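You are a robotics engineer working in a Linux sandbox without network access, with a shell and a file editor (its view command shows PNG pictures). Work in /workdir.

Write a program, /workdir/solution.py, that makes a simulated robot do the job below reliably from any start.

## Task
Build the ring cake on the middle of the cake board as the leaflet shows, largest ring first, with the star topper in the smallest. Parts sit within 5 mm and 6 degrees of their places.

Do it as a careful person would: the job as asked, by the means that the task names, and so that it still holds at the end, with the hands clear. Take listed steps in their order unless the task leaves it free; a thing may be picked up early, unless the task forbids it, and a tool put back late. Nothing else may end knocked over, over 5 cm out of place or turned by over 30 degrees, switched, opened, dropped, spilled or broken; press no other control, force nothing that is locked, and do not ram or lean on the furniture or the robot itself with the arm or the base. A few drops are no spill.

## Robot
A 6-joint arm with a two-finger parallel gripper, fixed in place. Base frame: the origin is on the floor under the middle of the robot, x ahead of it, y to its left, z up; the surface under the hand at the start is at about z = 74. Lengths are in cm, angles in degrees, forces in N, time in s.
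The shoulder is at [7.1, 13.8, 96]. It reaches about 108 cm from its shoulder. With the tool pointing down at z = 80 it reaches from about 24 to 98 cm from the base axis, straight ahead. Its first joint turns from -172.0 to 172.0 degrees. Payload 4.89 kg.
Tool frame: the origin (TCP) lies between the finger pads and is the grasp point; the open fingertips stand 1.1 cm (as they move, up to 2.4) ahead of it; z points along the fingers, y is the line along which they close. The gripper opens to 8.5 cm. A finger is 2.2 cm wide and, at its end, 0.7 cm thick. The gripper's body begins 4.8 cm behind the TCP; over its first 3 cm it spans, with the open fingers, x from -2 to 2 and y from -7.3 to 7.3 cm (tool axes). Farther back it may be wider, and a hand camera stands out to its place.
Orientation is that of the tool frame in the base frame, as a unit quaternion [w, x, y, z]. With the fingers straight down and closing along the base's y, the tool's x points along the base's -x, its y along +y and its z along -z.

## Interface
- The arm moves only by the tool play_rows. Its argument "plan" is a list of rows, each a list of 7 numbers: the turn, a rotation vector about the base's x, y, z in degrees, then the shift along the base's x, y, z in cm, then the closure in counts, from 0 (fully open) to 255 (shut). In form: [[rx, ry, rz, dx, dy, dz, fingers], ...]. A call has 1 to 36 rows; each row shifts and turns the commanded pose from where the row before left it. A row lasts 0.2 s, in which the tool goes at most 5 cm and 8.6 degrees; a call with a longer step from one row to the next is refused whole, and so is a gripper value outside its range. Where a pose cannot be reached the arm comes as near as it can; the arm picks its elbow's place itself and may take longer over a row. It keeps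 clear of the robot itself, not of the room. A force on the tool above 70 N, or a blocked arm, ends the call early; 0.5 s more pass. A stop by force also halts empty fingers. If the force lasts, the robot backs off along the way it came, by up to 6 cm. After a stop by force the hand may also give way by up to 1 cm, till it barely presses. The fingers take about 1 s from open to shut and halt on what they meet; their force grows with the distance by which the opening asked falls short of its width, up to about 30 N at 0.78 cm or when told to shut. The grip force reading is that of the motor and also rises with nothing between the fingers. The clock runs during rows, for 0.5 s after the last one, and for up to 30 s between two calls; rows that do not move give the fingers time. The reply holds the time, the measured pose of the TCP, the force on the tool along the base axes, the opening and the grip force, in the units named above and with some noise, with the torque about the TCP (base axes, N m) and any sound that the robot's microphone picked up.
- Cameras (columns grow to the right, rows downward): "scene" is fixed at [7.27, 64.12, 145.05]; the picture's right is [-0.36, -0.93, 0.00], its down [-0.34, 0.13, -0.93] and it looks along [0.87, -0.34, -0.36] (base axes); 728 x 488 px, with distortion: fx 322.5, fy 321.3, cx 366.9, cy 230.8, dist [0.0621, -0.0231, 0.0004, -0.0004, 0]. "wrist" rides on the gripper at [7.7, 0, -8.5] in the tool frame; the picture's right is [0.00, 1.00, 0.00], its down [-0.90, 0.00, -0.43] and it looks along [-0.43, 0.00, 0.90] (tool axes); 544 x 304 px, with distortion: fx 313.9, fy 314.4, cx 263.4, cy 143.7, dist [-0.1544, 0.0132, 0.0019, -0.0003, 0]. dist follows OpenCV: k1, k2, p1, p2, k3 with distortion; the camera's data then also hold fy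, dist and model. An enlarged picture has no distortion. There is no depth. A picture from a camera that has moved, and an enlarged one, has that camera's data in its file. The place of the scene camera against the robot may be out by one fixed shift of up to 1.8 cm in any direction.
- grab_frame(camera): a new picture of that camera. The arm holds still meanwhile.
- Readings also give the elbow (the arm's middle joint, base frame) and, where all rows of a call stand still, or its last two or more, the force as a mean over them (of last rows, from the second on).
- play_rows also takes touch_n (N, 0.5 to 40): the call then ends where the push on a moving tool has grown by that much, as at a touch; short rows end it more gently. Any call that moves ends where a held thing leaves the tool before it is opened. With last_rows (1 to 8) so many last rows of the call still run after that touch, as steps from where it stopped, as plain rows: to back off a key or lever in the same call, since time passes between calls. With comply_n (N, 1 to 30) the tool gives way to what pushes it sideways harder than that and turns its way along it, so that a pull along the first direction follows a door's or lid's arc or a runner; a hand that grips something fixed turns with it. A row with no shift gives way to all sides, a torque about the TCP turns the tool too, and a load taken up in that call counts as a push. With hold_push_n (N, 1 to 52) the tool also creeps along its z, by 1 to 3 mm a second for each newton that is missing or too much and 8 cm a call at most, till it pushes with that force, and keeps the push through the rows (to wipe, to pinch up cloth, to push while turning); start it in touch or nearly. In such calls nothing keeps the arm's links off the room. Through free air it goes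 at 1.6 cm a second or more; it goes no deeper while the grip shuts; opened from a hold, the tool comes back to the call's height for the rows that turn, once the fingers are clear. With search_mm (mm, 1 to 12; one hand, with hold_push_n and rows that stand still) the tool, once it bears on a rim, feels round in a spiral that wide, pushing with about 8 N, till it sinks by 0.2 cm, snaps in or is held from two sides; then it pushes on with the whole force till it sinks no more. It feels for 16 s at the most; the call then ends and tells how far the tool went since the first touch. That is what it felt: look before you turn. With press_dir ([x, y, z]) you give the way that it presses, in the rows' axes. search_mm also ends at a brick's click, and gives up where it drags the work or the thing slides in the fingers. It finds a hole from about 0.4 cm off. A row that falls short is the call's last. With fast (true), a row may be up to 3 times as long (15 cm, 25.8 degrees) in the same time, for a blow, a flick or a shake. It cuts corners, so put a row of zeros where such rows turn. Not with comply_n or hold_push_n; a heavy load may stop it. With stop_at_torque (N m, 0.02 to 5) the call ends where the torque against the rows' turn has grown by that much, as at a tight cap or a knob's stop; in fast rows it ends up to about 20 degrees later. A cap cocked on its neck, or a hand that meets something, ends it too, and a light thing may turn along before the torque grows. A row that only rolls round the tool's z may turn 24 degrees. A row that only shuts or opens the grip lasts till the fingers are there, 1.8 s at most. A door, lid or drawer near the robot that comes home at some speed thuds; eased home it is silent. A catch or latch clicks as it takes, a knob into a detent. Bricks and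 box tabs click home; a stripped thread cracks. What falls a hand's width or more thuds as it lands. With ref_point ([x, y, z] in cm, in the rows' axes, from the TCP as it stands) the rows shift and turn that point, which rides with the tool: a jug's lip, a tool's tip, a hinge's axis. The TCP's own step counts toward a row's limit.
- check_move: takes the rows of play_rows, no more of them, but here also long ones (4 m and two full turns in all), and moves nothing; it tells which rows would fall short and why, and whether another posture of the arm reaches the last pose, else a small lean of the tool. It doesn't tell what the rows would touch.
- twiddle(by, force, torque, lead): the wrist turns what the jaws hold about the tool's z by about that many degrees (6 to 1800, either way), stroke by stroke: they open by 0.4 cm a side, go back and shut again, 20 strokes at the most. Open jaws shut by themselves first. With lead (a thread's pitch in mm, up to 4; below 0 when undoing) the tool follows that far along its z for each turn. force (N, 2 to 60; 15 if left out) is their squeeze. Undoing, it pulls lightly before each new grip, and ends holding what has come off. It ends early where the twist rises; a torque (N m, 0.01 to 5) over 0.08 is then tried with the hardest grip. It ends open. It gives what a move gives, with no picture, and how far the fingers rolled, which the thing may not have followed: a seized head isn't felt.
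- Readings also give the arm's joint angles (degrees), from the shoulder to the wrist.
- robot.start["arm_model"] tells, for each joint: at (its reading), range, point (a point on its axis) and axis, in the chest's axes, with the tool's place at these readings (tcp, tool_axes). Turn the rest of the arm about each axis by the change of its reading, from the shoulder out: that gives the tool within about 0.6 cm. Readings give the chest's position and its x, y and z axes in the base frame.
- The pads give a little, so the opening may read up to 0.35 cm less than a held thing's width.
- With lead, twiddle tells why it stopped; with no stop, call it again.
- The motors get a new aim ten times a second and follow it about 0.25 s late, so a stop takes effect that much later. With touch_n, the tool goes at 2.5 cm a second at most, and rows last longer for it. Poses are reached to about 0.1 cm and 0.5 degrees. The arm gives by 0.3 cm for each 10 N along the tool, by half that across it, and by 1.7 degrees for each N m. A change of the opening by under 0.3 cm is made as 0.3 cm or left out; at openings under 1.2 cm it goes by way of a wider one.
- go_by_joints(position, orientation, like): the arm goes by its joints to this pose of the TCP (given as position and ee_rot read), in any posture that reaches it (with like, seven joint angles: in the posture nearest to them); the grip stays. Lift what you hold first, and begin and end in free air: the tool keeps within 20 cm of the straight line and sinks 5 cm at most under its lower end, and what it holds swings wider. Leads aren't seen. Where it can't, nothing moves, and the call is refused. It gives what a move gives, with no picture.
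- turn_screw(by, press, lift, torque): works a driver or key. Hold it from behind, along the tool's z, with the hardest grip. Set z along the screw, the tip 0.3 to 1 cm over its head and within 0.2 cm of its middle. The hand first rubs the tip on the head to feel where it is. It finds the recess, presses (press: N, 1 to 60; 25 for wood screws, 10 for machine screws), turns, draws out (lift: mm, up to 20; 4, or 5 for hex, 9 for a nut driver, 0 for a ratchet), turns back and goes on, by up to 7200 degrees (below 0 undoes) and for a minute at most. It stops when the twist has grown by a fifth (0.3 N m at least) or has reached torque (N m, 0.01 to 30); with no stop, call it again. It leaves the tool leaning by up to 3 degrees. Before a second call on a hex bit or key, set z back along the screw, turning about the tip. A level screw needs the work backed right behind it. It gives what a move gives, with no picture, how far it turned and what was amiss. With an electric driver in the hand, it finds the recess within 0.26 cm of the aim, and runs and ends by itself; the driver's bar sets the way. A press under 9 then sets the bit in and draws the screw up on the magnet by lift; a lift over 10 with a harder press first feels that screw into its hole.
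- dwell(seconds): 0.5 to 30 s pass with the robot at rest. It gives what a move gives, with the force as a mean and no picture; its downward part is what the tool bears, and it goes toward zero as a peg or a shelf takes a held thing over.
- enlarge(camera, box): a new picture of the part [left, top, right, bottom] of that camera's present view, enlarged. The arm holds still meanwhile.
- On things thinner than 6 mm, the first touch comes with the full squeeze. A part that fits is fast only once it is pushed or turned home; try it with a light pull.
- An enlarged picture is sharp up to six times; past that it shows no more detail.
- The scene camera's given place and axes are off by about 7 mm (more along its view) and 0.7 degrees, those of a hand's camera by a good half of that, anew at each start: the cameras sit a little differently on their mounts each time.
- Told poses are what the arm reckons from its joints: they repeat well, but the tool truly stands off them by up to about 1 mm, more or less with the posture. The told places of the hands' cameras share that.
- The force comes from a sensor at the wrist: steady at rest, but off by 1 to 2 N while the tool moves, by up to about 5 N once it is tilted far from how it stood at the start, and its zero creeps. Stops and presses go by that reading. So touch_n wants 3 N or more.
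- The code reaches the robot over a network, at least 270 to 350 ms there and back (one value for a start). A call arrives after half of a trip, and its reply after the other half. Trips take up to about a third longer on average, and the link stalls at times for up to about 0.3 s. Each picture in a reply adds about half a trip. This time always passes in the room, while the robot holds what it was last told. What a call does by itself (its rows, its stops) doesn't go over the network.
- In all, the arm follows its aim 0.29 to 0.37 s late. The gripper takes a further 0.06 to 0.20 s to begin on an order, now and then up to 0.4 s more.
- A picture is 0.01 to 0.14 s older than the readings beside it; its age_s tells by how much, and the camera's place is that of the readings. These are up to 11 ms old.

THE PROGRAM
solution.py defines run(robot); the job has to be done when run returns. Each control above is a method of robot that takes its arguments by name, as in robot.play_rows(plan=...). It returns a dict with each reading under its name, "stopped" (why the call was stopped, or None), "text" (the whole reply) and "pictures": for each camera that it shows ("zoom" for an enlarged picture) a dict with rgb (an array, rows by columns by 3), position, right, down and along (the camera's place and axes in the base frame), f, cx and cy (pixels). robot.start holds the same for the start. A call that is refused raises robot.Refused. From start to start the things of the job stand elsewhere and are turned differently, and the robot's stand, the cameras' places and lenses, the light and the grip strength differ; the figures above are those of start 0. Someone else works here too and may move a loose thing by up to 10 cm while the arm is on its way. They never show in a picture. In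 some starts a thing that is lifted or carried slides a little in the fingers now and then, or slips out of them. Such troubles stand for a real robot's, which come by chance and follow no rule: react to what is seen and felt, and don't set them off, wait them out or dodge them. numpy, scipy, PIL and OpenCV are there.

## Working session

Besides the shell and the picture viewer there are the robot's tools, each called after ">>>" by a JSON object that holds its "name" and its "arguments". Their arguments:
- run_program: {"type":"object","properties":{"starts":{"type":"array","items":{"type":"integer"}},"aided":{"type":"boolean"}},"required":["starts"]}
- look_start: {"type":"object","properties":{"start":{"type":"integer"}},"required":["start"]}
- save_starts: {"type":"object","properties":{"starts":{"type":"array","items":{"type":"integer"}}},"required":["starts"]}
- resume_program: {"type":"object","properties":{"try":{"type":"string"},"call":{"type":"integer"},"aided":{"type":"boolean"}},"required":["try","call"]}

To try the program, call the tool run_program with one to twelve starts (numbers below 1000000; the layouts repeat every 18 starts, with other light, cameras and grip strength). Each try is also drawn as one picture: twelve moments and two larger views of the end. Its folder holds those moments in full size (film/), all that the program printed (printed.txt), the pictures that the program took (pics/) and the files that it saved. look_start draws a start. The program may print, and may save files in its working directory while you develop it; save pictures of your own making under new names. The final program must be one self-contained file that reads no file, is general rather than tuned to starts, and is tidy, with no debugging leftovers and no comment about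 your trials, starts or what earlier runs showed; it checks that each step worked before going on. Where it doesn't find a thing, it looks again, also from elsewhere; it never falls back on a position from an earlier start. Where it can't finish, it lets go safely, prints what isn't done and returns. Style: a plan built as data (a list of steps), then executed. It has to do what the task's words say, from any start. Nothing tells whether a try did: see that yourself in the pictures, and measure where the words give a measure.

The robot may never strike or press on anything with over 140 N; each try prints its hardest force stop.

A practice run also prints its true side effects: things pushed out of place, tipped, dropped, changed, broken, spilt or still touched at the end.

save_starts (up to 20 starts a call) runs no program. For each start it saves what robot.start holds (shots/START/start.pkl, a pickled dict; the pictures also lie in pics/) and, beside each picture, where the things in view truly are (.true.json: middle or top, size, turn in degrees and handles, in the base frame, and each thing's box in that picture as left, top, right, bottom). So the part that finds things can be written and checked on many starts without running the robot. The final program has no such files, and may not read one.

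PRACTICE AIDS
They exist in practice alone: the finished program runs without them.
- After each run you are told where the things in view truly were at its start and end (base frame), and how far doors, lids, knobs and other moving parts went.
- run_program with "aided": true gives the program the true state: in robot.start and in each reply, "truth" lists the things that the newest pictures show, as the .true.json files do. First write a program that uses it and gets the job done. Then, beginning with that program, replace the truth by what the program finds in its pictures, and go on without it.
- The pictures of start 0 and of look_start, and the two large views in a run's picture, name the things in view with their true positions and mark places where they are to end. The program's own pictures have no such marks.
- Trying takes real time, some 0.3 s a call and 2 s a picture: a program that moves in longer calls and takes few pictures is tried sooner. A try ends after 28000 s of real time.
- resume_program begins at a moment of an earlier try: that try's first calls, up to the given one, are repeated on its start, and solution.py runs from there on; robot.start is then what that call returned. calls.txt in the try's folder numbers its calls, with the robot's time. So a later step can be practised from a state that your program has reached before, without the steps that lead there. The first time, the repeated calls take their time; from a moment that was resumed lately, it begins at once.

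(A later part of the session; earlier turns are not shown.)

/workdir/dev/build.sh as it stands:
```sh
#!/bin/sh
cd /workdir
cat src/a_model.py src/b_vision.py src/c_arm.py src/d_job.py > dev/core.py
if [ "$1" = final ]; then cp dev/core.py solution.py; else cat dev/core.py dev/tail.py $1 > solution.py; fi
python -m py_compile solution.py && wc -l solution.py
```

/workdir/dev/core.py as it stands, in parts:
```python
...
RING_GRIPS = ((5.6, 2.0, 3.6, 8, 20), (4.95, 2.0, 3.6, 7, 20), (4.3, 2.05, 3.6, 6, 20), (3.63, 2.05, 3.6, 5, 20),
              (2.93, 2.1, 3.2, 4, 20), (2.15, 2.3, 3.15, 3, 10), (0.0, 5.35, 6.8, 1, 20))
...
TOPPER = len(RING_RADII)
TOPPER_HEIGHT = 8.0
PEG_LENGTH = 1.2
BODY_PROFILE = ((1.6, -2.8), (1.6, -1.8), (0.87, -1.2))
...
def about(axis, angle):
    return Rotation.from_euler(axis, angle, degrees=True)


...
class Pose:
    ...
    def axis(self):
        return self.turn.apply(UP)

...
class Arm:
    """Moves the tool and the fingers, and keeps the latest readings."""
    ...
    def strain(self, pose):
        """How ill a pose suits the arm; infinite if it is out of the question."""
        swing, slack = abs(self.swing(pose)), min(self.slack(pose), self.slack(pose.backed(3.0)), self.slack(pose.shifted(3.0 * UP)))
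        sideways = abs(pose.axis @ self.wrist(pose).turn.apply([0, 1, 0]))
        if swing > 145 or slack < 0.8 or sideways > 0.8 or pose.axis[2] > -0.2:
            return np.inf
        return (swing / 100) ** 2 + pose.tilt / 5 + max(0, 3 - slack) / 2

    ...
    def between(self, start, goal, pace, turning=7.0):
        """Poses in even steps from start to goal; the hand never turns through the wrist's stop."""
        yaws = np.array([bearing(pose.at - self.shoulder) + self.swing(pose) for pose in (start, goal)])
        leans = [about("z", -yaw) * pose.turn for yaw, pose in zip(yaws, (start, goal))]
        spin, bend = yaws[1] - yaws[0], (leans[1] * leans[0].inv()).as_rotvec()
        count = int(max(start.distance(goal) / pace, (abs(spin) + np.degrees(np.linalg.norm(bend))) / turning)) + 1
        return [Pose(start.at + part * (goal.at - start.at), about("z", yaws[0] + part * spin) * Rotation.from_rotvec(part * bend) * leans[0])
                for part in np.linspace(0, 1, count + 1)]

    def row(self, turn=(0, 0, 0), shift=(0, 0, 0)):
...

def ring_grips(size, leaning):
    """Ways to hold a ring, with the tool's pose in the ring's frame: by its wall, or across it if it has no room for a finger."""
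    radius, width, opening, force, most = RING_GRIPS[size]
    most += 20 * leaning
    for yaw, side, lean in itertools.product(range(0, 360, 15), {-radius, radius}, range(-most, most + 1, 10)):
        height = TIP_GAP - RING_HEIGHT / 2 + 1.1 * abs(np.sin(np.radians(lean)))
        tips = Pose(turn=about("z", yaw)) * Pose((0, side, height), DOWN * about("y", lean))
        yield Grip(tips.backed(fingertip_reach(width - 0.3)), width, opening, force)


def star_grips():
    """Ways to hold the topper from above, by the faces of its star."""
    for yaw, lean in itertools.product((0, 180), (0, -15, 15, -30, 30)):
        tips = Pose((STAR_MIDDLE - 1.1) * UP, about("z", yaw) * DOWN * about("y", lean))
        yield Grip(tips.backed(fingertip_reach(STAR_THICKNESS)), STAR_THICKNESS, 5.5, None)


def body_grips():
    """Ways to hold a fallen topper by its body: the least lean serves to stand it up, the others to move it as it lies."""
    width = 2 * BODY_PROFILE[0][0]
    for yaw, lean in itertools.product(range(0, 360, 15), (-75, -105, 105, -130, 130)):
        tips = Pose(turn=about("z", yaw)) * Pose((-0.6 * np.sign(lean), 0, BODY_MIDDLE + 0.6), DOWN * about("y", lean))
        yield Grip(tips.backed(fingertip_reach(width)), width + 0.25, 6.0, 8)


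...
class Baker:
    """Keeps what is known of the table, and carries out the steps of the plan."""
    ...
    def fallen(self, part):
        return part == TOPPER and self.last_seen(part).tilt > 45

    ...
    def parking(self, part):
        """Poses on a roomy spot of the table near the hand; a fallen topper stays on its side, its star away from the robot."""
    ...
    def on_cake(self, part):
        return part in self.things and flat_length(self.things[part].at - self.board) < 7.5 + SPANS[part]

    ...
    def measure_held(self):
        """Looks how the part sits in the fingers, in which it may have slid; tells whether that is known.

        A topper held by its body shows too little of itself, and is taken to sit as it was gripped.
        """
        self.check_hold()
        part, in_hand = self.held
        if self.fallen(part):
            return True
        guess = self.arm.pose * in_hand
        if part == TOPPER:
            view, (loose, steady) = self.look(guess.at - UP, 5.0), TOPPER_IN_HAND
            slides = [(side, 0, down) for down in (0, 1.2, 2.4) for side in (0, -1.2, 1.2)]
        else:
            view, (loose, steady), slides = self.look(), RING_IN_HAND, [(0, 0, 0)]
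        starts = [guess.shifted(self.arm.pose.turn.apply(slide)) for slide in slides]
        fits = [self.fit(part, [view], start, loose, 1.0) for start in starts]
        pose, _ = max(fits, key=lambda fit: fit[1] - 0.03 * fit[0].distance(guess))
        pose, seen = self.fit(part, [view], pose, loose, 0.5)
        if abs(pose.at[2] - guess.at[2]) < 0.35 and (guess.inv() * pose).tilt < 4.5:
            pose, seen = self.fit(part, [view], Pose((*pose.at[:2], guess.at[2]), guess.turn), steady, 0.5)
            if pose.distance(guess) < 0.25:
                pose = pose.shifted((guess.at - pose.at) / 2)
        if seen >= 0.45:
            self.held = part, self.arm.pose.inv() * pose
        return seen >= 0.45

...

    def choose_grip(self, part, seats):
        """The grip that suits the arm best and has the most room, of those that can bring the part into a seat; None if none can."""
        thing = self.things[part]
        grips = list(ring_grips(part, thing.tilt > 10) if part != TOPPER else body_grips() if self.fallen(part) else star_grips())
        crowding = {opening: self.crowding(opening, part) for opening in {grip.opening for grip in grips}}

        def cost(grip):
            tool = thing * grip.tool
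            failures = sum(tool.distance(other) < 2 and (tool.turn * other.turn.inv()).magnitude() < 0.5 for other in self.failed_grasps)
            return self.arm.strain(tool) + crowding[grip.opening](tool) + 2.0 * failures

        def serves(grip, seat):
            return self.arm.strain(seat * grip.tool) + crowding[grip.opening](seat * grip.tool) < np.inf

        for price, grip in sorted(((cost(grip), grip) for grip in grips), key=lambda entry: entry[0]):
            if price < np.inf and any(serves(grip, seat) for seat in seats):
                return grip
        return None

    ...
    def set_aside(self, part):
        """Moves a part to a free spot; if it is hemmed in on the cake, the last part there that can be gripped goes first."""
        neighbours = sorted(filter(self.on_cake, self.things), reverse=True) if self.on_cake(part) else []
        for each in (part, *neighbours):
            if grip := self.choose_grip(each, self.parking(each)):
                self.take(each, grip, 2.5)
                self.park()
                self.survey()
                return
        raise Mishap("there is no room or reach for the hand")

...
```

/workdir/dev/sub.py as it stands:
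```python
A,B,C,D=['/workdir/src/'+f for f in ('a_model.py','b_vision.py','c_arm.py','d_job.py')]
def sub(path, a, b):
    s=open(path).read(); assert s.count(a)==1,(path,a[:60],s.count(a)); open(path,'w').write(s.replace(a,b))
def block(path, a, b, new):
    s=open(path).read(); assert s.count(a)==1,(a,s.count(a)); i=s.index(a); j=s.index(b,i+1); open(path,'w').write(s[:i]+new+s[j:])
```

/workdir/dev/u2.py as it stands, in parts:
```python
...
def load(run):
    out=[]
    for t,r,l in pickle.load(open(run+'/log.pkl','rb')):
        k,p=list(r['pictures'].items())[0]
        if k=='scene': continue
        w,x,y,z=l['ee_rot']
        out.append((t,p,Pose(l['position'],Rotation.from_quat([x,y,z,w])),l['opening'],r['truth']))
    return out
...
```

>>> {"name": "run_program", "arguments": {"starts": [109,110,111,112,113,114,115,116,117,118,119,120]}}

```text
start 109: the program ran to its end; ended at 766 s after 387 calls; force stops 0; side effects: none; picture: runs/037_start109/film.png
truly, at the start (base frame, cm): cake board middle [90.0, -18.0, 74.6], turned -90.0 degrees; almond ring middle [99.0, 0.6, 74.7], turned 176.0 degrees; almond ring middle [94.8, -37.5, 74.7], turned 29.0 degrees; almond ring middle [77.0, -33.7, 74.7], turned 94.0 degrees; almond ring middle [82.4, -1.5, 74.7], turned 96.0 degrees; almond ring middle [75.1, -20.0, 74.7], turned 96.0 degrees; almond ring middle [87.3, 12.8, 74.7], turned 6.0 degrees; almond ring middle [70.9, -7.6, 74.7], turned -166.0 degrees; star topper middle [76.0, -47.5, 78.0], turned -157.0 degrees
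truly, at the end (base frame, cm): cake board middle [90.0, -18.0, 74.6], turned -90.0 degrees; almond ring middle [90.1, -17.9, 75.9], turned 162.0 degrees; almond ring middle [100.6, -43.9, 74.7], turned 30.0 degrees; almond ring middle [77.0, -33.7, 74.7], turned 94.0 degrees; almond ring middle [82.4, -1.5, 74.7], turned 96.0 degrees; almond ring middle [75.1, -20.0, 74.7], turned 96.0 degrees; almond ring middle [87.3, 12.8, 74.7], turned 6.0 degrees; almond ring middle [70.9, -7.6, 74.7], turned -166.0 degrees; star topper middle [76.0, -47.5, 78.0], turned -157.0 degrees; topper rest middle [84.5, -45.2, 74.8], turned 0.0 degrees; leaflet middle [118.8, -23.7, 87.3], turned -92.0 degrees
truly, parts that move: brown carton right bottom flap turns from 90 (shut) to 0 (open) degrees: -0 at the start, -0 to -0 on the way, -0 at the end; brown carton back top flap turns from 90 (shut) to 0 (open) degrees: 0 at the start, 0 to 0 on the way, 0 at the end; brown carton back wall turns from 90 (shut) to 0 (open) degrees: 178 at the start, 178 to 178 on the way, 178 at the end; brown carton right wall turns from 90 (shut) to 0 (open) degrees: 2 at the start, 2 to 2 on the way, 2 at the end
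Could not stack ring 2: there is no room or reach for the hand. Not done: stack ring 2; stack ring 3; stack ring 4; stack ring 5; stack ring 6; stack ring 7; set the star topper; take the hand away.

start 110: the program ran to its end; ended at 987 s after 516 calls; force stops 0; side effects: none; picture: runs/037_start110/film.png
truly, at the start (base frame, cm): cake board middle [85.0, -13.0, 74.6], turned -90.0 degrees; almond ring middle [92.8, 6.7, 74.7], turned -9.0 degrees; almond ring middle [90.2, -35.8, 74.7], turned 3.0 degrees; almond ring middle [73.0, -30.5, 74.7], turned 62.0 degrees; almond ring middle [76.4, 4.7, 74.7], turned 114.0 degrees; almond ring middle [68.0, -16.0, 74.7], turned 124.0 degrees; almond ring middle [71.5, 17.4, 74.7], turned -88.0 degrees; almond ring middle [65.2, -3.8, 74.7], turned 177.0 degrees; star topper middle [78.5, -47.5, 78.0], turned 168.0 degrees
truly, at the end (base frame, cm): cake board middle [85.0, -13.0, 74.6], turned -90.0 degrees; almond ring middle [85.1, -13.0, 75.9], turned -8.0 degrees; almond ring middle [85.0, -13.0, 77.4], turned 2.0 degrees; almond ring middle [85.0, -13.0, 78.9], turned 63.0 degrees; almond ring middle [85.0, -12.9, 80.4], turned 116.0 degrees; almond ring middle [84.9, -13.0, 81.9], turned 125.0 degrees; almond ring middle [85.1, -12.9, 83.4], turned -57.0 degrees; almond ring middle [85.0, -13.0, 84.9], turned 177.0 degrees; star topper middle [85.1, -12.9, 88.5], turned 90.0 degrees; topper rest middle [79.5, -40.2, 74.8], turned 0.0 degrees
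truly, parts that move: brown carton right wall turns from 90 (shut) to 0 (open) degrees: 2 at the start, 2 to 2 on the way, 2 at the end; brown carton right bottom flap turns from 90 (shut) to 0 (open) degrees: -0 at the start, -0 to -0 on the way, -0 at the end; brown carton back bottom flap turns from 90 (shut) to 0 (open) degrees: 0 at the start, 0 to 0 on the way, 0 at the end; brown carton back wall turns from 90 (shut) to 0 (open) degrees: 178 at the start, 178 to 178 on the way, 178 at the end; brown carton back top flap turns from 90 (shut) to 0 (open) degrees: 0 at the start, 0 to 0 on the way, 0 at the end
The ring cake is built.

start 111: the program ran to its end; ended at 709 s after 371 calls; force stops 0; side effects: none; picture: runs/037_start111/film.png
truly, at the start (base frame, cm): cake board middle [40.3, -58.7, 74.6], turned -135.0 degrees; almond ring middle [61.4, -50.3, 74.7], turned -50.0 degrees; almond ring middle [31.5, -80.0, 74.7], turned -28.0 degrees; almond ring middle [19.0, -62.2, 74.7], turned 23.0 degrees; almond ring middle [44.8, -38.8, 74.7], turned 51.0 degrees; almond ring middle [26.2, -48.8, 74.7], turned 79.0 degrees; almond ring middle [53.5, -32.0, 74.7], turned 53.0 degrees; almond ring middle [32.4, -37.5, 74.7], turned 139.0 degrees; star topper middle [9.8, -77.7, 78.0], turned 178.0 degrees; topper rest middle [17.2, -74.0, 74.8], turned -45.0 degrees
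truly, at the end (base frame, cm): cake board middle [40.3, -58.7, 74.6], turned -135.0 degrees; almond ring middle [40.4, -58.8, 75.9], turned -52.0 degrees; almond ring middle [40.4, -58.8, 77.4], turned -27.0 degrees; almond ring middle [40.4, -58.7, 78.9], turned 23.0 degrees; almond ring middle [40.4, -58.8, 80.4], turned 49.0 degrees; almond ring middle [40.4, -58.8, 81.9], turned 81.0 degrees; almond ring middle [40.4, -58.8, 83.4], turned 55.0 degrees; almond ring middle [40.4, -58.8, 84.9], turned 138.0 degrees; star topper middle [40.4, -58.9, 88.5], turned -136.0 degrees; topper rest middle [17.2, -74.0, 74.8], turned -45.0 degrees
truly, parts that move: brown carton right bottom flap turns from 90 (shut) to 0 (open) degrees: -0 at the start, -0 to -0 on the way, -0 at the end; brown carton right wall turns from 90 (shut) to 0 (open) degrees: 2 at the start, 2 to 2 on the way, 2 at the end; brown carton back wall turns from 90 (shut) to 0 (open) degrees: 178 at the start, 178 to 178 on the way, 178 at the end; brown carton back bottom flap turns from 90 (shut) to 0 (open) degrees: 0 at the start, 0 to 0 on the way, 0 at the end; brown carton back top flap turns from 90 (shut) to 0 (open) degrees: 0 at the start, 0 to 0 on the way, 0 at the end; brown carton right top flap turns from 90 (shut) to 0 (open) degrees: -0 at the start, -0 to -0 on the way, -0 at the end
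The ring cake is built.

start 112: the program ran to its end; ended at 845 s after 435 calls; force stops 0; side effects: none; picture: runs/037_start112/film.png
truly, at the start (base frame, cm): cake board middle [70.0, -8.0, 74.6], turned -90.0 degrees; almond ring middle [73.5, 12.7, 74.7], turned -7.0 degrees; almond ring middle [74.1, -27.7, 74.7], turned 33.0 degrees; almond ring middle [58.0, -25.5, 74.7], turned 62.0 degrees; almond ring middle [58.5, 10.6, 74.7], turned 93.0 degrees; almond ring middle [53.0, -11.0, 74.7], turned 124.0 degrees; almond ring middle [60.0, 22.2, 74.7], turned -172.0 degrees; almond ring middle [55.4, 0.2, 74.7], turned -144.0 degrees; star topper middle [67.1, -41.9, 78.0], turned -161.0 degrees; leaflet middle [95.3, -2.5, 87.3], turned -95.0 degrees; red tape gun middle [65.4, 35.0, 76.9], turned 0.0 degrees
truly, at the end (base frame, cm): cake board middle [70.0, -8.0, 74.6], turned -90.0 degrees; almond ring middle [70.0, -8.0, 75.9], turned -7.0 degrees; almond ring middle [70.0, -8.0, 77.4], turned 31.0 degrees; almond ring middle [70.0, -8.0, 78.9], turned 61.0 degrees; almond ring middle [69.9, -8.0, 80.4], turned 91.0 degrees; almond ring middle [70.1, -8.0, 81.9], turned 126.0 degrees; almond ring middle [70.0, -8.0, 83.4], turned -173.0 degrees; almond ring middle [69.9, -8.0, 84.9], turned -143.0 degrees; star topper middle [70.0, -8.0, 88.5], turned -91.0 degrees; topper rest middle [64.5, -35.2, 74.8], turned 0.0 degrees
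truly, parts that move: brown carton back top flap turns from 90 (shut) to 0 (open) degrees: 0 at the start, 0 to 0 on the way, 0 at the end; brown carton back wall turns from 90 (shut) to 0 (open) degrees: 178 at the start, 178 to 178 on the way, 178 at the end; brown carton back bottom flap turns from 90 (shut) to 0 (open) degrees: 0 at the start, 0 to 0 on the way, 0 at the end; brown carton right wall turns from 90 (shut) to 0 (open) degrees: 2 at the start, 2 to 2 on the way, 2 at the end; brown carton right bottom flap turns from 90 (shut) to 0 (open) degrees: -0 at the start, -0 to -0 on the way, -0 at the end
The ring cake is built.

start 113: the program ran to its end; ended at 630 s after 318 calls; force stops 0; side effects: none; picture: runs/037_start113/film.png
truly, at the start (base frame, cm): cake board middle [75.0, -18.0, 74.6], turned -90.0 degrees; almond ring middle [79.4, 2.8, 74.7], turned -8.0 degrees; almond ring middle [81.2, -36.4, 74.7], turned 40.0 degrees; almond ring middle [63.0, -35.5, 74.7], turned 62.0 degrees; almond ring middle [63.0, -1.5, 74.7], turned 93.0 degrees; almond ring middle [58.0, -21.0, 74.7], turned 124.0 degrees; almond ring middle [59.2, 9.2, 74.7], turned 136.0 degrees; almond ring middle [57.2, -11.2, 74.7], turned -167.0 degrees; star topper middle [69.3, -53.0, 78.0], turned 38.0 degrees; red tape gun middle [70.4, 25.0, 76.9], turned 0.0 degrees; brown carton right bottom flap middle [59.8, 44.0, 74.4], turned to -0.0 degrees (shut 90.0, open 0.0); brown carton back bottom flap middle [59.4, 47.5, 75.1], turned to 0.0 degrees (shut 90.0, open 0.0); brown carton right wall middle [68.0, 44.0, 74.4], turned to 2.0 degrees (shut 90.0, open 0.0); brown carton back wall middle [68.0, 47.5, 75.1], turned to 178.0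 degrees (shut 90.0, open 0.0)
truly, at the end (base frame, cm): cake board middle [75.0, -18.0, 74.6], turned -90.0 degrees; almond ring middle [75.0, -18.0, 75.9], turned -9.0 degrees; almond ring middle [75.0, -18.0, 77.4], turned 44.0 degrees; almond ring middle [75.0, -18.0, 78.9], turned 61.0 degrees; almond ring middle [75.0, -17.9, 80.4], turned 93.0 degrees; almond ring middle [75.1, -17.9, 81.9], turned 121.0 degrees; almond ring middle [75.1, -18.0, 83.4], turned 137.0 degrees; almond ring middle [75.1, -18.0, 84.9], turned -167.0 degrees; star topper middle [75.1, -18.0, 88.5], turned 90.0 degrees; topper rest middle [69.5, -45.2, 74.8], turned 0.0 degrees
truly, parts that move: brown carton right bottom flap turns from 90 (shut) to 0 (open) degrees: -0 at the start, -0 to -0 on the way, -0 at the end; brown carton back bottom flap turns from 90 (shut) to 0 (open) degrees: 0 at the start, 0 to 0 on the way, 0 at the end; brown carton right wall turns from 90 (shut) to 0 (open) degrees: 2 at the start, 2 to 2 on the way, 2 at the end; brown carton back wall turns from 90 (shut) to 0 (open) degrees: 178 at the start, 178 to 178 on the way, 178 at the end; brown carton back top flap turns from 90 (shut) to 0 (open) degrees: 0 at the start, 0 to 0 on the way, 0 at the end
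The ring cake is built.

start 114: the program ran to its end; ended at 647 s after 330 calls; force stops 0; side effects: none; picture: runs/037_start114/film.png
truly, at the start (base frame, cm): cake board middle [79.1, -11.9, 74.6], turned -88.0 degrees; almond ring middle [83.8, 10.6, 74.7], turned 1.0 degrees; almond ring middle [83.5, -31.5, 74.7], turned 31.0 degrees; almond ring middle [68.0, -30.5, 74.7], turned 62.0 degrees; almond ring middle [65.4, 4.9, 74.7], turned 89.0 degrees; almond ring middle [63.0, -16.0, 74.7], turned 124.0 degrees; almond ring middle [65.0, 16.0, 74.7], turned 88.0 degrees; almond ring middle [65.5, -5.4, 74.7], turned -161.0 degrees; star topper middle [66.2, -45.6, 78.0], turned -71.0 degrees; topper rest middle [74.5, -40.2, 74.8], turned 0.0 degrees
truly, at the end (base frame, cm): cake board middle [79.1, -11.9, 74.6], turned -88.0 degrees; almond ring middle [79.2, -11.9, 75.9], turned 1.0 degrees; almond ring middle [79.2, -11.9, 77.4], turned 30.0 degrees; almond ring middle [79.2, -11.9, 78.9], turned 62.0 degrees; almond ring middle [79.2, -11.9, 80.4], turned 90.0 degrees; almond ring middle [79.2, -11.9, 81.9], turned 123.0 degrees; almond ring middle [79.1, -11.9, 83.4], turned 89.0 degrees; almond ring middle [79.2, -12.0, 84.9], turned -161.0 degrees; star topper middle [79.1, -12.1, 88.5], turned -90.0 degrees
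truly, parts that move: brown carton right bottom flap turns from 90 (shut) to 0 (open) degrees: -0 at the start, -0 to -0 on the way, -0 at the end; brown carton back bottom flap turns from 90 (shut) to 0 (open) degrees: 0 at the start, 0 to 0 on the way, 0 at the end; brown carton back wall turns from 90 (shut) to 0 (open) degrees: 178 at the start, 178 to 178 on the way, 178 at the end; brown carton back top flap turns from 90 (shut) to 0 (open) degrees: 0 at the start, 0 to 0 on the way, 0 at the end; brown carton right wall turns from 90 (shut) to 0 (open) degrees: 2 at the start, 2 to 2 on the way, 2 at the end
The ring cake is built.

start 115: the program ran to its end; ended at 671 s after 347 calls; force stops 0; side effects: none; picture: runs/037_start115/film.png
truly, at the start (base frame, cm): cake board middle [79.1, -17.2, 74.6], turned -97.0 degrees; almond ring middle [79.9, 1.0, 74.7], turned 6.0 degrees; almond ring middle [80.5, -37.3, 74.7], turned 24.0 degrees; almond ring middle [59.2, -38.5, 74.7], turned 56.0 degrees; almond ring middle [63.0, -1.5, 74.7], turned 93.0 degrees; almond ring middle [60.8, -21.6, 74.7], turned 125.0 degrees; almond ring middle [60.0, 10.4, 74.7], turned 159.0 degrees; almond ring middle [57.0, -11.5, 74.7], turned -174.0 degrees; star topper middle [67.3, -52.6, 78.0], turned -97.0 degrees
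truly, at the end (base frame, cm): cake board middle [79.1, -17.2, 74.6], turned -97.0 degrees; almond ring middle [79.1, -17.2, 75.9], turned 6.0 degrees; almond ring middle [79.2, -17.2, 77.4], turned 25.0 degrees; almond ring middle [79.2, -17.3, 78.9], turned 56.0 degrees; almond ring middle [79.2, -17.2, 80.4], turned 92.0 degrees; almond ring middle [79.1, -17.3, 81.9], turned 124.0 degrees; almond ring middle [79.2, -17.2, 83.4], turned 157.0 degrees; almond ring middle [79.2, -17.2, 84.9], turned -174.0 degrees; star topper middle [79.2, -17.2, 88.5], turned -89.0 degrees; topper rest middle [69.5, -45.2, 74.8], turned 0.0 degrees
truly, parts that move: brown carton right wall turns from 90 (shut) to 0 (open) degrees: 2 at the start, 2 to 2 on the way, 2 at the end; brown carton right bottom flap turns from 90 (shut) to 0 (open) degrees: -0 at the start, -0 to -0 on the way, -0 at the end; brown carton right top flap turns from 90 (shut) to 0 (open) degrees: -0 at the start, -0 to -0 on the way, -0 at the end; brown carton back bottom flap turns from 90 (shut) to 0 (open) degrees: 0 at the start, 0 to 0 on the way, 0 at the end; brown carton back wall turns from 90 (shut) to 0 (open) degrees: 178 at the start, 178 to 178 on the way, 178 at the end; brown carton back top flap turns from 90 (shut) to 0 (open) degrees: 0 at the start, 0 to 0 on the way, 0 at the end
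The ring cake is built.

start 116: the program ran to its end; ended at 694 s after 364 calls; force stops 0; side effects: none; picture: runs/037_start116/film.png
truly, at the start (base frame, cm): cake board middle [77.9, -22.2, 74.6], turned -86.0 degrees; almond ring middle [79.7, -4.7, 74.7], turned 0.0 degrees; almond ring middle [82.0, -43.1, 74.7], turned -8.0 degrees; almond ring middle [63.0, -40.5, 74.7], turned 62.0 degrees; almond ring middle [59.5, -7.1, 74.7], turned 92.0 degrees; almond ring middle [58.0, -26.0, 74.7], turned 124.0 degrees; almond ring middle [61.8, 5.0, 74.7], turned 139.0 degrees; almond ring middle [54.9, -16.4, 74.7], turned -178.0 degrees; star topper middle [62.3, -58.2, 78.0], turned -94.0 degrees
truly, at the end (base frame, cm): cake board middle [77.9, -22.2, 74.6], turned -86.0 degrees; almond ring middle [77.8, -22.2, 75.9], turned 0.0 degrees; almond ring middle [78.1, -22.2, 77.4], turned -8.0 degrees; almond ring middle [78.0, -22.2, 78.9], turned 61.0 degrees; almond ring middle [78.0, -22.2, 80.4], turned 92.0 degrees; almond ring middle [78.0, -22.2, 81.9], turned 125.0 degrees; almond ring middle [77.9, -22.1, 83.4], turned 140.0 degrees; almond ring middle [78.0, -22.3, 84.9], turned -179.0 degrees; star topper middle [78.0, -22.3, 88.5], turned -90.0 degrees; topper rest middle [69.5, -50.2, 74.8], turned 0.0 degrees
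truly, parts that move: brown carton right wall turns from 90 (shut) to 0 (open) degrees: 2 at the start, 2 to 2 on the way, 2 at the end; brown carton right top flap turns from 90 (shut) to 0 (open) degrees: -0 at the start, -0 to -0 on the way, -0 at the end; brown carton right bottom flap turns from 90 (shut) to 0 (open) degrees: -0 at the start, -0 to -0 on the way, -0 at the end; brown carton back top flap turns from 90 (shut) to 0 (open) degrees: 0 at the start, 0 to 0 on the way, 0 at the end; brown carton back wall turns from 90 (shut) to 0 (open) degrees: 178 at the start, 178 to 178 on the way, 178 at the end; brown carton back bottom flap turns from 90 (shut) to 0 (open) degrees: 0 at the start, 0 to 0 on the way, 0 at the end
The ring cake is built.

start 117: the program ran to its end; ended at 618 s after 330 calls; force stops 0; side effects: none; picture: runs/037_start117/film.png
truly, at the start (base frame, cm): cake board middle [80.4, -12.5, 74.6], turned -91.0 degrees; almond ring middle [87.8, 6.1, 74.7], turned -18.0 degrees; almond ring middle [83.6, -32.0, 74.7], turned 30.0 degrees; almond ring middle [66.2, -30.8, 74.7], turned 86.0 degrees; almond ring middle [68.0, 3.5, 74.7], turned 93.0 degrees; almond ring middle [64.4, -16.7, 74.7], turned 122.0 degrees; almond ring middle [63.7, 14.6, 74.7], turned 137.0 degrees; almond ring middle [66.5, -6.2, 74.7], turned -166.0 degrees; star topper middle [77.4, -48.9, 78.0], turned 59.0 degrees; topper rest middle [74.5, -40.2, 74.8], turned 0.0 degrees
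truly, at the end (base frame, cm): cake board middle [80.4, -12.5, 74.6], turned -91.0 degrees; almond ring middle [80.3, -12.6, 75.9], turned -15.0 degrees; almond ring middle [80.4, -12.5, 77.4], turned 31.0 degrees; almond ring middle [80.4, -12.6, 78.9], turned 87.0 degrees; almond ring middle [80.4, -12.6, 80.4], turned 92.0 degrees; almond ring middle [80.4, -12.6, 81.9], turned 121.0 degrees; almond ring middle [80.4, -12.5, 83.4], turned 133.0 degrees; almond ring middle [80.4, -12.6, 84.9], turned -168.0 degrees; star topper middle [80.5, -12.7, 88.5], turned 90.0 degrees; topper rest middle [74.5, -40.2, 74.8], turned 0.0 degrees
truly, parts that move: brown carton right bottom flap turns from 90 (shut) to 0 (open) degrees: -0 at the start, -0 to -0 on the way, -0 at the end; brown carton right wall turns from 90 (shut) to 0 (open) degrees: 2 at the start, 2 to 2 on the way, 2 at the end; brown carton back bottom flap turns from 90 (shut) to 0 (open) degrees: 0 at the start, 0 to 0 on the way, 0 at the end; brown carton back wall turns from 90 (shut) to 0 (open) degrees: 178 at the start, 178 to 178 on the way, 178 at the end; brown carton back top flap turns from 90 (shut) to 0 (open) degrees: 0 at the start, 0 to 0 on the way, 0 at the end
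The ring cake is built.

start 118: the program ran to its end; ended at 642 s after 332 calls; force stops 0; side effects: none; picture: runs/037_start118/film.png
truly, at the start (base frame, cm): cake board middle [40.3, -65.7, 74.6], turned -135.0 degrees; almond ring middle [61.0, -53.4, 74.7], turned -39.0 degrees; almond ring middle [29.6, -81.5, 74.7], turned -21.0 degrees; almond ring middle [18.0, -67.1, 74.7], turned 29.0 degrees; almond ring middle [40.2, -42.5, 74.7], turned 50.0 degrees; almond ring middle [26.2, -55.9, 74.7], turned 79.0 degrees; almond ring middle [51.7, -36.0, 74.7], turned -76.0 degrees; almond ring middle [34.6, -50.8, 74.7], turned 133.0 degrees; star topper middle [15.4, -89.0, 78.0], turned 49.0 degrees; topper rest middle [17.2, -81.1, 74.8], turned -45.0 degrees
truly, at the end (base frame, cm): cake board middle [40.3, -65.7, 74.6], turned -135.0 degrees; almond ring middle [40.3, -65.6, 75.9], turned -37.0 degrees; almond ring middle [40.4, -65.9, 77.4], turned -21.0 degrees; almond ring middle [40.3, -65.8, 78.9], turned 29.0 degrees; almond ring middle [40.4, -65.7, 80.4], turned 51.0 degrees; almond ring middle [40.4, -65.8, 81.9], turned 79.0 degrees; almond ring middle [40.4, -65.8, 83.4], turned -76.0 degrees; almond ring middle [40.4, -65.8, 84.9], turned 134.0 degrees; star topper middle [40.5, -65.7, 88.5], turned 45.0 degrees; topper rest middle [17.2, -81.1, 74.8], turned -45.0 degrees
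truly, parts that move: brown carton right bottom flap turns from 90 (shut) to 0 (open) degrees: -0 at the start, -0 to -0 on the way, -0 at the end; brown carton right wall turns from 90 (shut) to 0 (open) degrees: 2 at the start, 2 to 2 on the way, 2 at the end; brown carton back bottom flap turns from 90 (shut) to 0 (open) degrees: 0 at the start, 0 to 0 on the way, 0 at the end; brown carton back wall turns from 90 (shut) to 0 (open) degrees: 178 at the start, 178 to 178 on the way, 178 at the end; brown carton back top flap turns from 90 (shut) to 0 (open) degrees: 0 at the start, 0 to 0 on the way, 0 at the end
The ring cake is built.

start 119: the program ran to its end; ended at 606 s after 322 calls; force stops 0; side effects: none; picture: runs/037_start119/film.png
truly, at the start (base frame, cm): cake board middle [40.3, -51.6, 74.6], turned -135.0 degrees; almond ring middle [56.8, -41.6, 74.7], turned -43.0 degrees; almond ring middle [33.1, -73.9, 74.7], turned 8.0 degrees; almond ring middle [21.3, -56.0, 74.7], turned 32.0 degrees; almond ring middle [42.9, -31.5, 74.7], turned 45.0 degrees; almond ring middle [26.2, -41.7, 74.7], turned 79.0 degrees; almond ring middle [50.6, -22.5, 74.7], turned 122.0 degrees; almond ring middle [34.6, -36.6, 74.7], turned 141.0 degrees; star topper middle [23.5, -82.2, 78.0], turned -3.0 degrees; red tape gun middle [67.4, -17.9, 76.9], turned -45.0 degrees
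truly, at the end (base frame, cm): cake board middle [40.3, -51.6, 74.6], turned -135.0 degrees; almond ring middle [40.3, -51.6, 75.9], turned -41.0 degrees; almond ring middle [40.3, -51.7, 77.4], turned 8.0 degrees; almond ring middle [40.3, -51.6, 78.9], turned 34.0 degrees; almond ring middle [40.4, -51.6, 80.4], turned 45.0 degrees; almond ring middle [40.3, -51.7, 81.9], turned 79.0 degrees; almond ring middle [40.4, -51.6, 83.4], turned 122.0 degrees; almond ring middle [40.4, -51.7, 84.9], turned 141.0 degrees; star topper middle [40.5, -51.8, 88.5], turned 44.0 degrees; topper rest middle [17.2, -67.0, 74.8], turned -45.0 degrees
truly, parts that move: brown carton back bottom flap turns from 90 (shut) to 0 (open) degrees: 0 at the start, 0 to 0 on the way, 0 at the end; brown carton back wall turns from 90 (shut) to 0 (open) degrees: 178 at the start, 178 to 178 on the way, 178 at the end; brown carton back top flap turns from 90 (shut) to 0 (open) degrees: 0 at the start, 0 to 0 on the way, 0 at the end
The ring cake is built.

start 120: the program ran to its end; ended at 685 s after 348 calls; force stops 0; side effects: none; picture: runs/037_start120/film.png
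truly, at the start (base frame, cm): cake board middle [82.3, -16.9, 74.6], turned -90.0 degrees; almond ring middle [86.9, 5.3, 74.7], turned 1.0 degrees; almond ring middle [85.9, -39.6, 74.7], turned 24.0 degrees; almond ring middle [64.9, -35.0, 74.7], turned 71.0 degrees; almond ring middle [66.6, -2.5, 74.7], turned 0.0 degrees; almond ring middle [63.0, -21.0, 74.7], turned 124.0 degrees; almond ring middle [70.8, 11.8, 74.7], turned 153.0 degrees; almond ring middle [62.0, -11.5, 74.7], turned -174.0 degrees; star topper middle [66.0, -48.4, 78.0], turned 133.0 degrees; topper rest middle [74.5, -45.2, 74.8], turned 0.0 degrees
truly, at the end (base frame, cm): cake board middle [82.3, -16.9, 74.6], turned -90.0 degrees; almond ring middle [82.2, -16.9, 75.9], turned 2.0 degrees; almond ring middle [82.3, -16.9, 77.4], turned 24.0 degrees; almond ring middle [82.5, -17.0, 78.9], turned 69.0 degrees; almond ring middle [82.3, -16.9, 80.4], turned -30.0 degrees; almond ring middle [82.3, -16.9, 81.9], turned 124.0 degrees; almond ring middle [82.4, -16.9, 83.4], turned 151.0 degrees; almond ring middle [82.3, -16.9, 84.9], turned -174.0 degrees; star topper middle [82.4, -16.8, 88.5], turned 91.0 degrees; topper rest middle [74.5, -45.2, 74.8], turned 0.0 degrees
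truly, parts that move: brown carton right bottom flap turns from 90 (shut) to 0 (open) degrees: -0 at the start, -0 to -0 on the way, -0 at the end; brown carton right wall turns from 90 (shut) to 0 (open) degrees: 2 at the start, 2 to 2 on the way, 2 at the end; brown carton right top flap turns from 90 (shut) to 0 (open) degrees: -0 at the start, -0 to -0 on the way, -0 at the end; brown carton back wall turns from 90 (shut) to 0 (open) degrees: 178 at the start, 178 to 178 on the way, 178 at the end; brown carton back bottom flap turns from 90 (shut) to 0 (open) degrees: 0 at the start, 0 to 0 on the way, 0 at the end; brown carton back top flap turns from 90 (shut) to 0 (open) degrees: 0 at the start, 0 to 0 on the way, 0 at the end
The ring cake is built.
```

View /workdir/runs/037_start109/film.png

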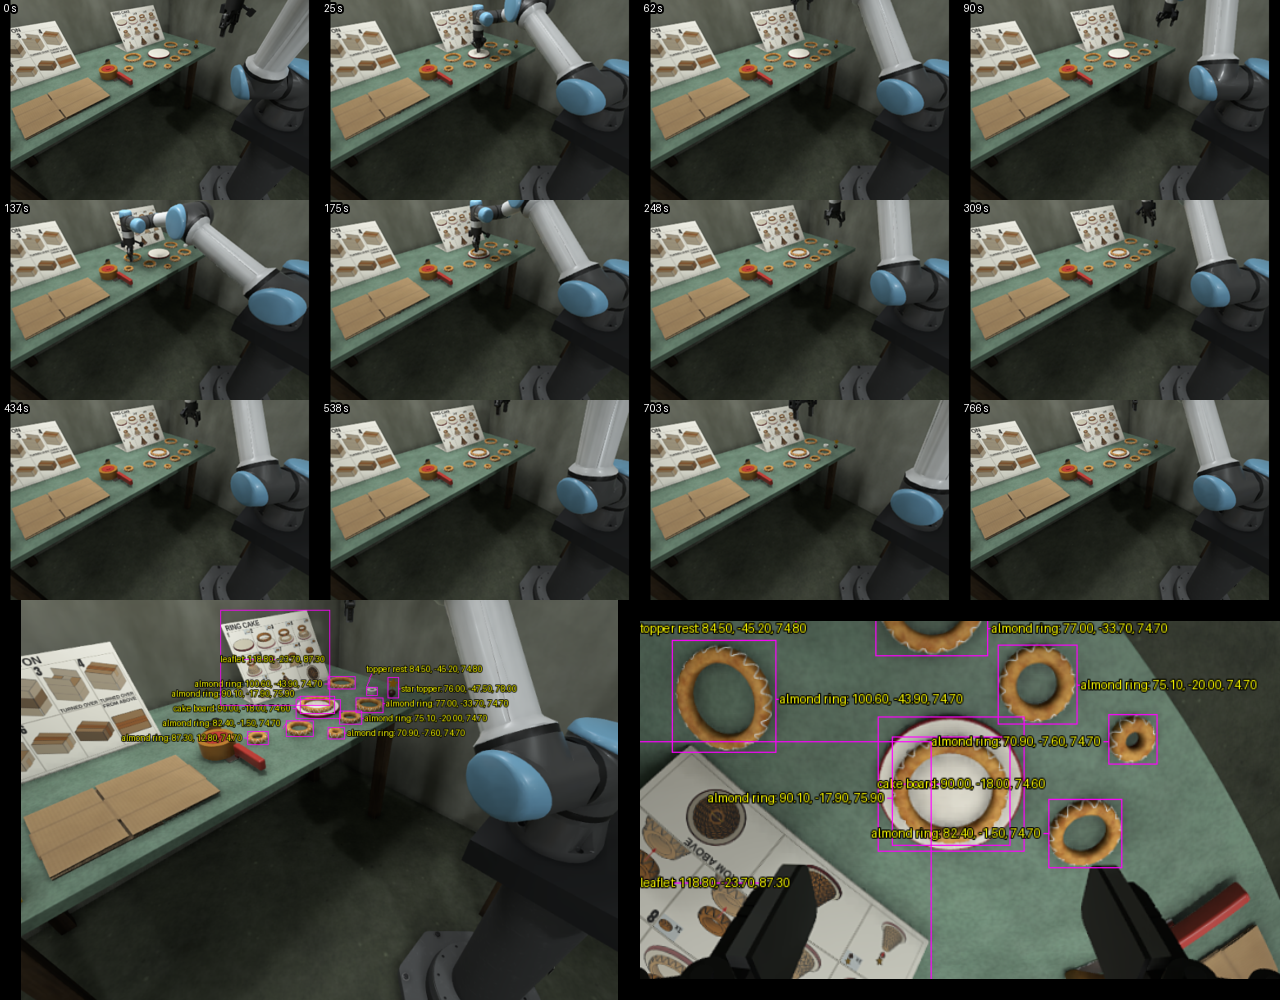

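```bash
cd /workdir; cp solution.py dev/final_037.py; ls runs/037_start109 runs/037_start109/pics | head -30; ls shots | tr '\n' ' '; python - <<'EOF'
import pickle,glob,numpy as np
for s in sorted(int(p.split('/')[-2]) for p in glob.glob('/workdir/shots/*/start.pkl'))[:18]:
    st=pickle.load(open(f'/workdir/shots/{s}/start.pkl','rb'))
    print(s, np.add(st['chest position'],st['arm_model']['point'][0]).round(1))
print(st['arm_model'])
EOF
```

```text
runs/037_start109:
calls.txt
film
film.png
pics
printed.txt
solution.py

runs/037_start109/pics:
000_scene.json
000_scene.png
000_wrist.json
000_wrist.png
002_wrist.json
002_wrist.png
005_wrist.json
005_wrist.png
019_wrist.json
019_wrist.png
022_wrist.json
022_wrist.png
025_wrist.json
025_wrist.png
027_wrist.json
027_wrist.png
030_wrist.json
030_wrist.png
033_wrist.json
033_wrist.png
035_wrist.json
0 1 10 11 12 13 14 15 16 17 2 3 4 5 6 7 8 9 0 [ 6.  0. 96.]
1 [ 6. -0. 96.]
2 [ 6.  0. 96.]
3 [ 6.  0. 96.]
4 [ 6.  0. 96.]
5 [ 6.  0. 96.]
6 [ 6.  0. 96.]
7 [ 6.  0. 96.]
8 [ 6.  0. 96.]
9 [ 6.  0. 96.]
10 [ 6.  0. 96.]
11 [ 6. -0. 96.]
12 [ 6.  0. 96.]
13 [ 6.  0. 96.]
14 [ 6.  0. 96.]
15 [ 6. -0. 96.]
16 [ 6. -0. 96.]
17 [ 6.  0. 96.]
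{'at': [7.29, 4.69, 0.0, 94.23, 98.89, 90.01, 7.31], 'range': [[-170.0, 170.0], [-95.0, 112.0], [0.0, 0.0], [2.0, 164.0], [-66.0, 273.0], [-170.0, 170.0], [-175.0, 175.0]], 'point': [[6.0, 0.0, 0.0], [4.25, 13.69, 0.0], [4.25, 13.69, 0.0], [9.36, 1.14, 42.36], [47.77, 6.05, 36.28], [46.16, 18.65, 36.28], [56.07, 19.92, 26.28]], 'axis': [[0.0, 0.0, 1.0], [-0.127, 0.9919, 0.0], [0.0, 0.0, 0.0], [-0.127, 0.9919, 0.0], [0.127, -0.9919, 0.0], [-0.9919, -0.127, 0.0004], [-0.0004, -0.0003, -1.0]], 'slides': [False, False, False, False, False, False, False], 'tcp': [56.06, 19.91, 12.07], 'tool_axes': [[-1.0, 0.0003, 0.0004], [0.0003, 1.0, -0.0003], [-0.0004, -0.0003, -1.0]]}
```

```bash
cd /workdir; cat > /tmp/r.py <<'EOF'
import sys,glob,json; sys.path.insert(0,'/workdir/dev')
from ld import *
import core
class R: start=pickle.load(open('/workdir/shots/1/start.pkl','rb'))
arm=Arm(R)
def far(grips,z):
    grips=list(grips); best=0
    for d in np.arange(85,118,0.5):
        if any(arm.strain(Pose((6+d,0,z),about('z',y))*g.tool)<np.inf for g in grips for y in yaws): best=d
        else: break
    return best
yaws=[0]
for size in range(7):
    print(size,'table',far(ring_grips(size,False),74.75),'wide',far(ring_grips(size,True),74.75),'wider',far(ring_grips(size,2),74.75),'seat',far(ring_grips(size,False),75.95+1.5*size),far(ring_grips(size,True),75.95+1.5*size))
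for y in range(0,91,15):
    yaws=[y]; print('topper yaw',y,far(star_grips(),78),far(star_grips(),88.5))
EOF
python /tmp/r.py; python - <<'EOF'
import re,glob,numpy as np,pickle
EOF
ls shots/1 shots/1/pics; head -c 600 shots/1/pics/*scene.true.json
```

```text
0 table 102.0 wide 108.0 wider 109.5 seat 102.0 108.0
1 table 102.0 wide 107.5 wider 109.5 seat 101.5 107.5
2 table 101.5 wide 107.5 wider 109.5 seat 101.0 107.5
3 table 101.0 wide 107.0 wider 109.0 seat 100.5 107.5
4 table 101.0 wide 107.0 wider 109.0 seat 100.5 107.0
5 table 96.5 wide 104.0 wider 108.5 seat 95.5 103.5
6 table 100.5 wide 106.5 wider 108.5 seat 99.5 106.5
topper yaw 0 104.0 102.5
topper yaw 15 103.5 102.5
topper yaw 30 102.5 101.0
topper yaw 45 100.5 99.0
topper yaw 60 97.5 96.0
topper yaw 75 94.0 92.0
topper yaw 90 91.0 88.5
shots/1:
pics
start.pkl

shots/1/pics:
000_scene.json
000_scene.png
000_scene.true.json
000_wrist.json
000_wrist.png
000_wrist.true.json
{"time_s": 0.0, "things": [{"name": "cake board", "centre": [90.0, -18.0, 74.6], "size": [17.0, 17.0, 1.2], "yaw": -90.0, "tilt": 0, "foot_top_z": [74.0, 75.2], "box": [215, 193, 278, 237]}, {"name": "almond ring", "centre": [99.0, 0.6, 74.7], "size": [13.2, 13.2, 1.5], "yaw": 176.0, "tilt": 0, "foot_top_z": [74.0, 75.5], "box": [177, 172, 225, 202]}, {"name": "almond ring", "centre": [94.8, -37.5, 74.7], "size": [11.9, 11.9, 1.5], "yaw": 29.0, "tilt": 0, "foot_top_z": [74.0, 75.5], "box": [297, 196, 339, 227]}, {"name": "almond ring", "centre": [77.0, -33.7, 74.7], "size": [10.6, 10.6, 1.5], 
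```

```bash
cd /workdir; cat > /tmp/e.py <<'EOF'
import sys; sys.path.insert(0,'/workdir/dev')
from sub import *
sub(A,'TOPPER_HEIGHT = 8.0\n','')
sub(C,'''        return [Pose(start.at + part * (goal.at - start.at), about("z", yaws[0] + part * spin) * Rotation.from_rotvec(part * bend) * leans[0])
''','''        return [Pose(start.at + part * (goal.at - start.at),
                     about("z", yaws[0] + part * spin) * Rotation.from_rotvec(part * bend) * leans[0])
''')
sub(D,'''def ring_grips(size, leaning):
    """Ways to hold a ring, with the tool's pose in the ring's frame: by its wall, or across it if it has no room for a finger."""
    radius, width, opening, force, most = RING_GRIPS[size]
    most += 20 * leaning
''','''def ring_grips(size, roughly):
    """Ways to hold a ring, with the tool's pose in the ring's frame: by its wall, or across it if it has no room for a finger.

    Where a rough hold will do, the hand may lean more, and so reaches farther.
    """
    radius, width, opening, force, most = RING_GRIPS[size]
    most += 20 * roughly
''')
sub(D,'''def body_grips():
    """Ways to hold a fallen topper by its body: the least lean serves to stand it up, the others to move it as it lies."""
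    width = 2 * BODY_PROFILE[0][0]
    for yaw, lean in itertools.product(range(0, 360, 15), (-75, -105, 105, -130, 130)):
''','''def body_grips(leans):
    """Ways to hold the topper by its body, leaning that far from its axis."""
    width = 2 * BODY_PROFILE[0][0]
    for yaw, lean in itertools.product(range(0, 360, 15), leans):
''')
sub(D,'''    def choose_grip(self, part, seats):
        """The grip that suits the arm best and has the most room, of those that can bring the part into a seat; None if none can."""
        thing = self.things[part]
        grips = list(ring_grips(part, thing.tilt > 10) if part != TOPPER else body_grips() if self.fallen(part) else star_grips())
''','''    def grips(self, part, roughly):
        """Ways to hold a part. The topper's body serves where its star is out of reach, or to stand it up or move it as it lies."""
        if part != TOPPER:
            return [*ring_grips(part, roughly)]
        return [*body_grips([-75, -105, 105, -130, 130])] if self.fallen(part) else [*star_grips(), *body_grips([-60])]

    def choose_grip(self, part, seats, roughly=False):
        """The grip that suits the arm best and has the most room, of those that can bring the part into a seat; None if none can."""
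        thing, grips = self.things[part], self.grips(part, roughly)
''')
sub(D,"self.choose_grip(each, self.parking(each))","self.choose_grip(each, self.parking(each), roughly=True)")
sub(D,'''        part, in_hand = self.held
        if self.fallen(part):
            return True
''','''        part, in_hand = self.held
        if part == TOPPER and self.arm.opening > BODY_PROFILE[0][0]:
            return True
''')
EOF
python /tmp/e.py
cat > dev/far.py <<'EOF'


# injected: the star may not be gripped while the topper is on the table
_grips = Baker.grips
def _g(self, part, roughly):
    g = _grips(self, part, roughly)
    return [x for x in g if x.force] if part == TOPPER and not self.on_cake(part) else g
Baker.grips = _g
EOF
dev/build.sh dev/far.py
```

```text
1515 solution.py
```

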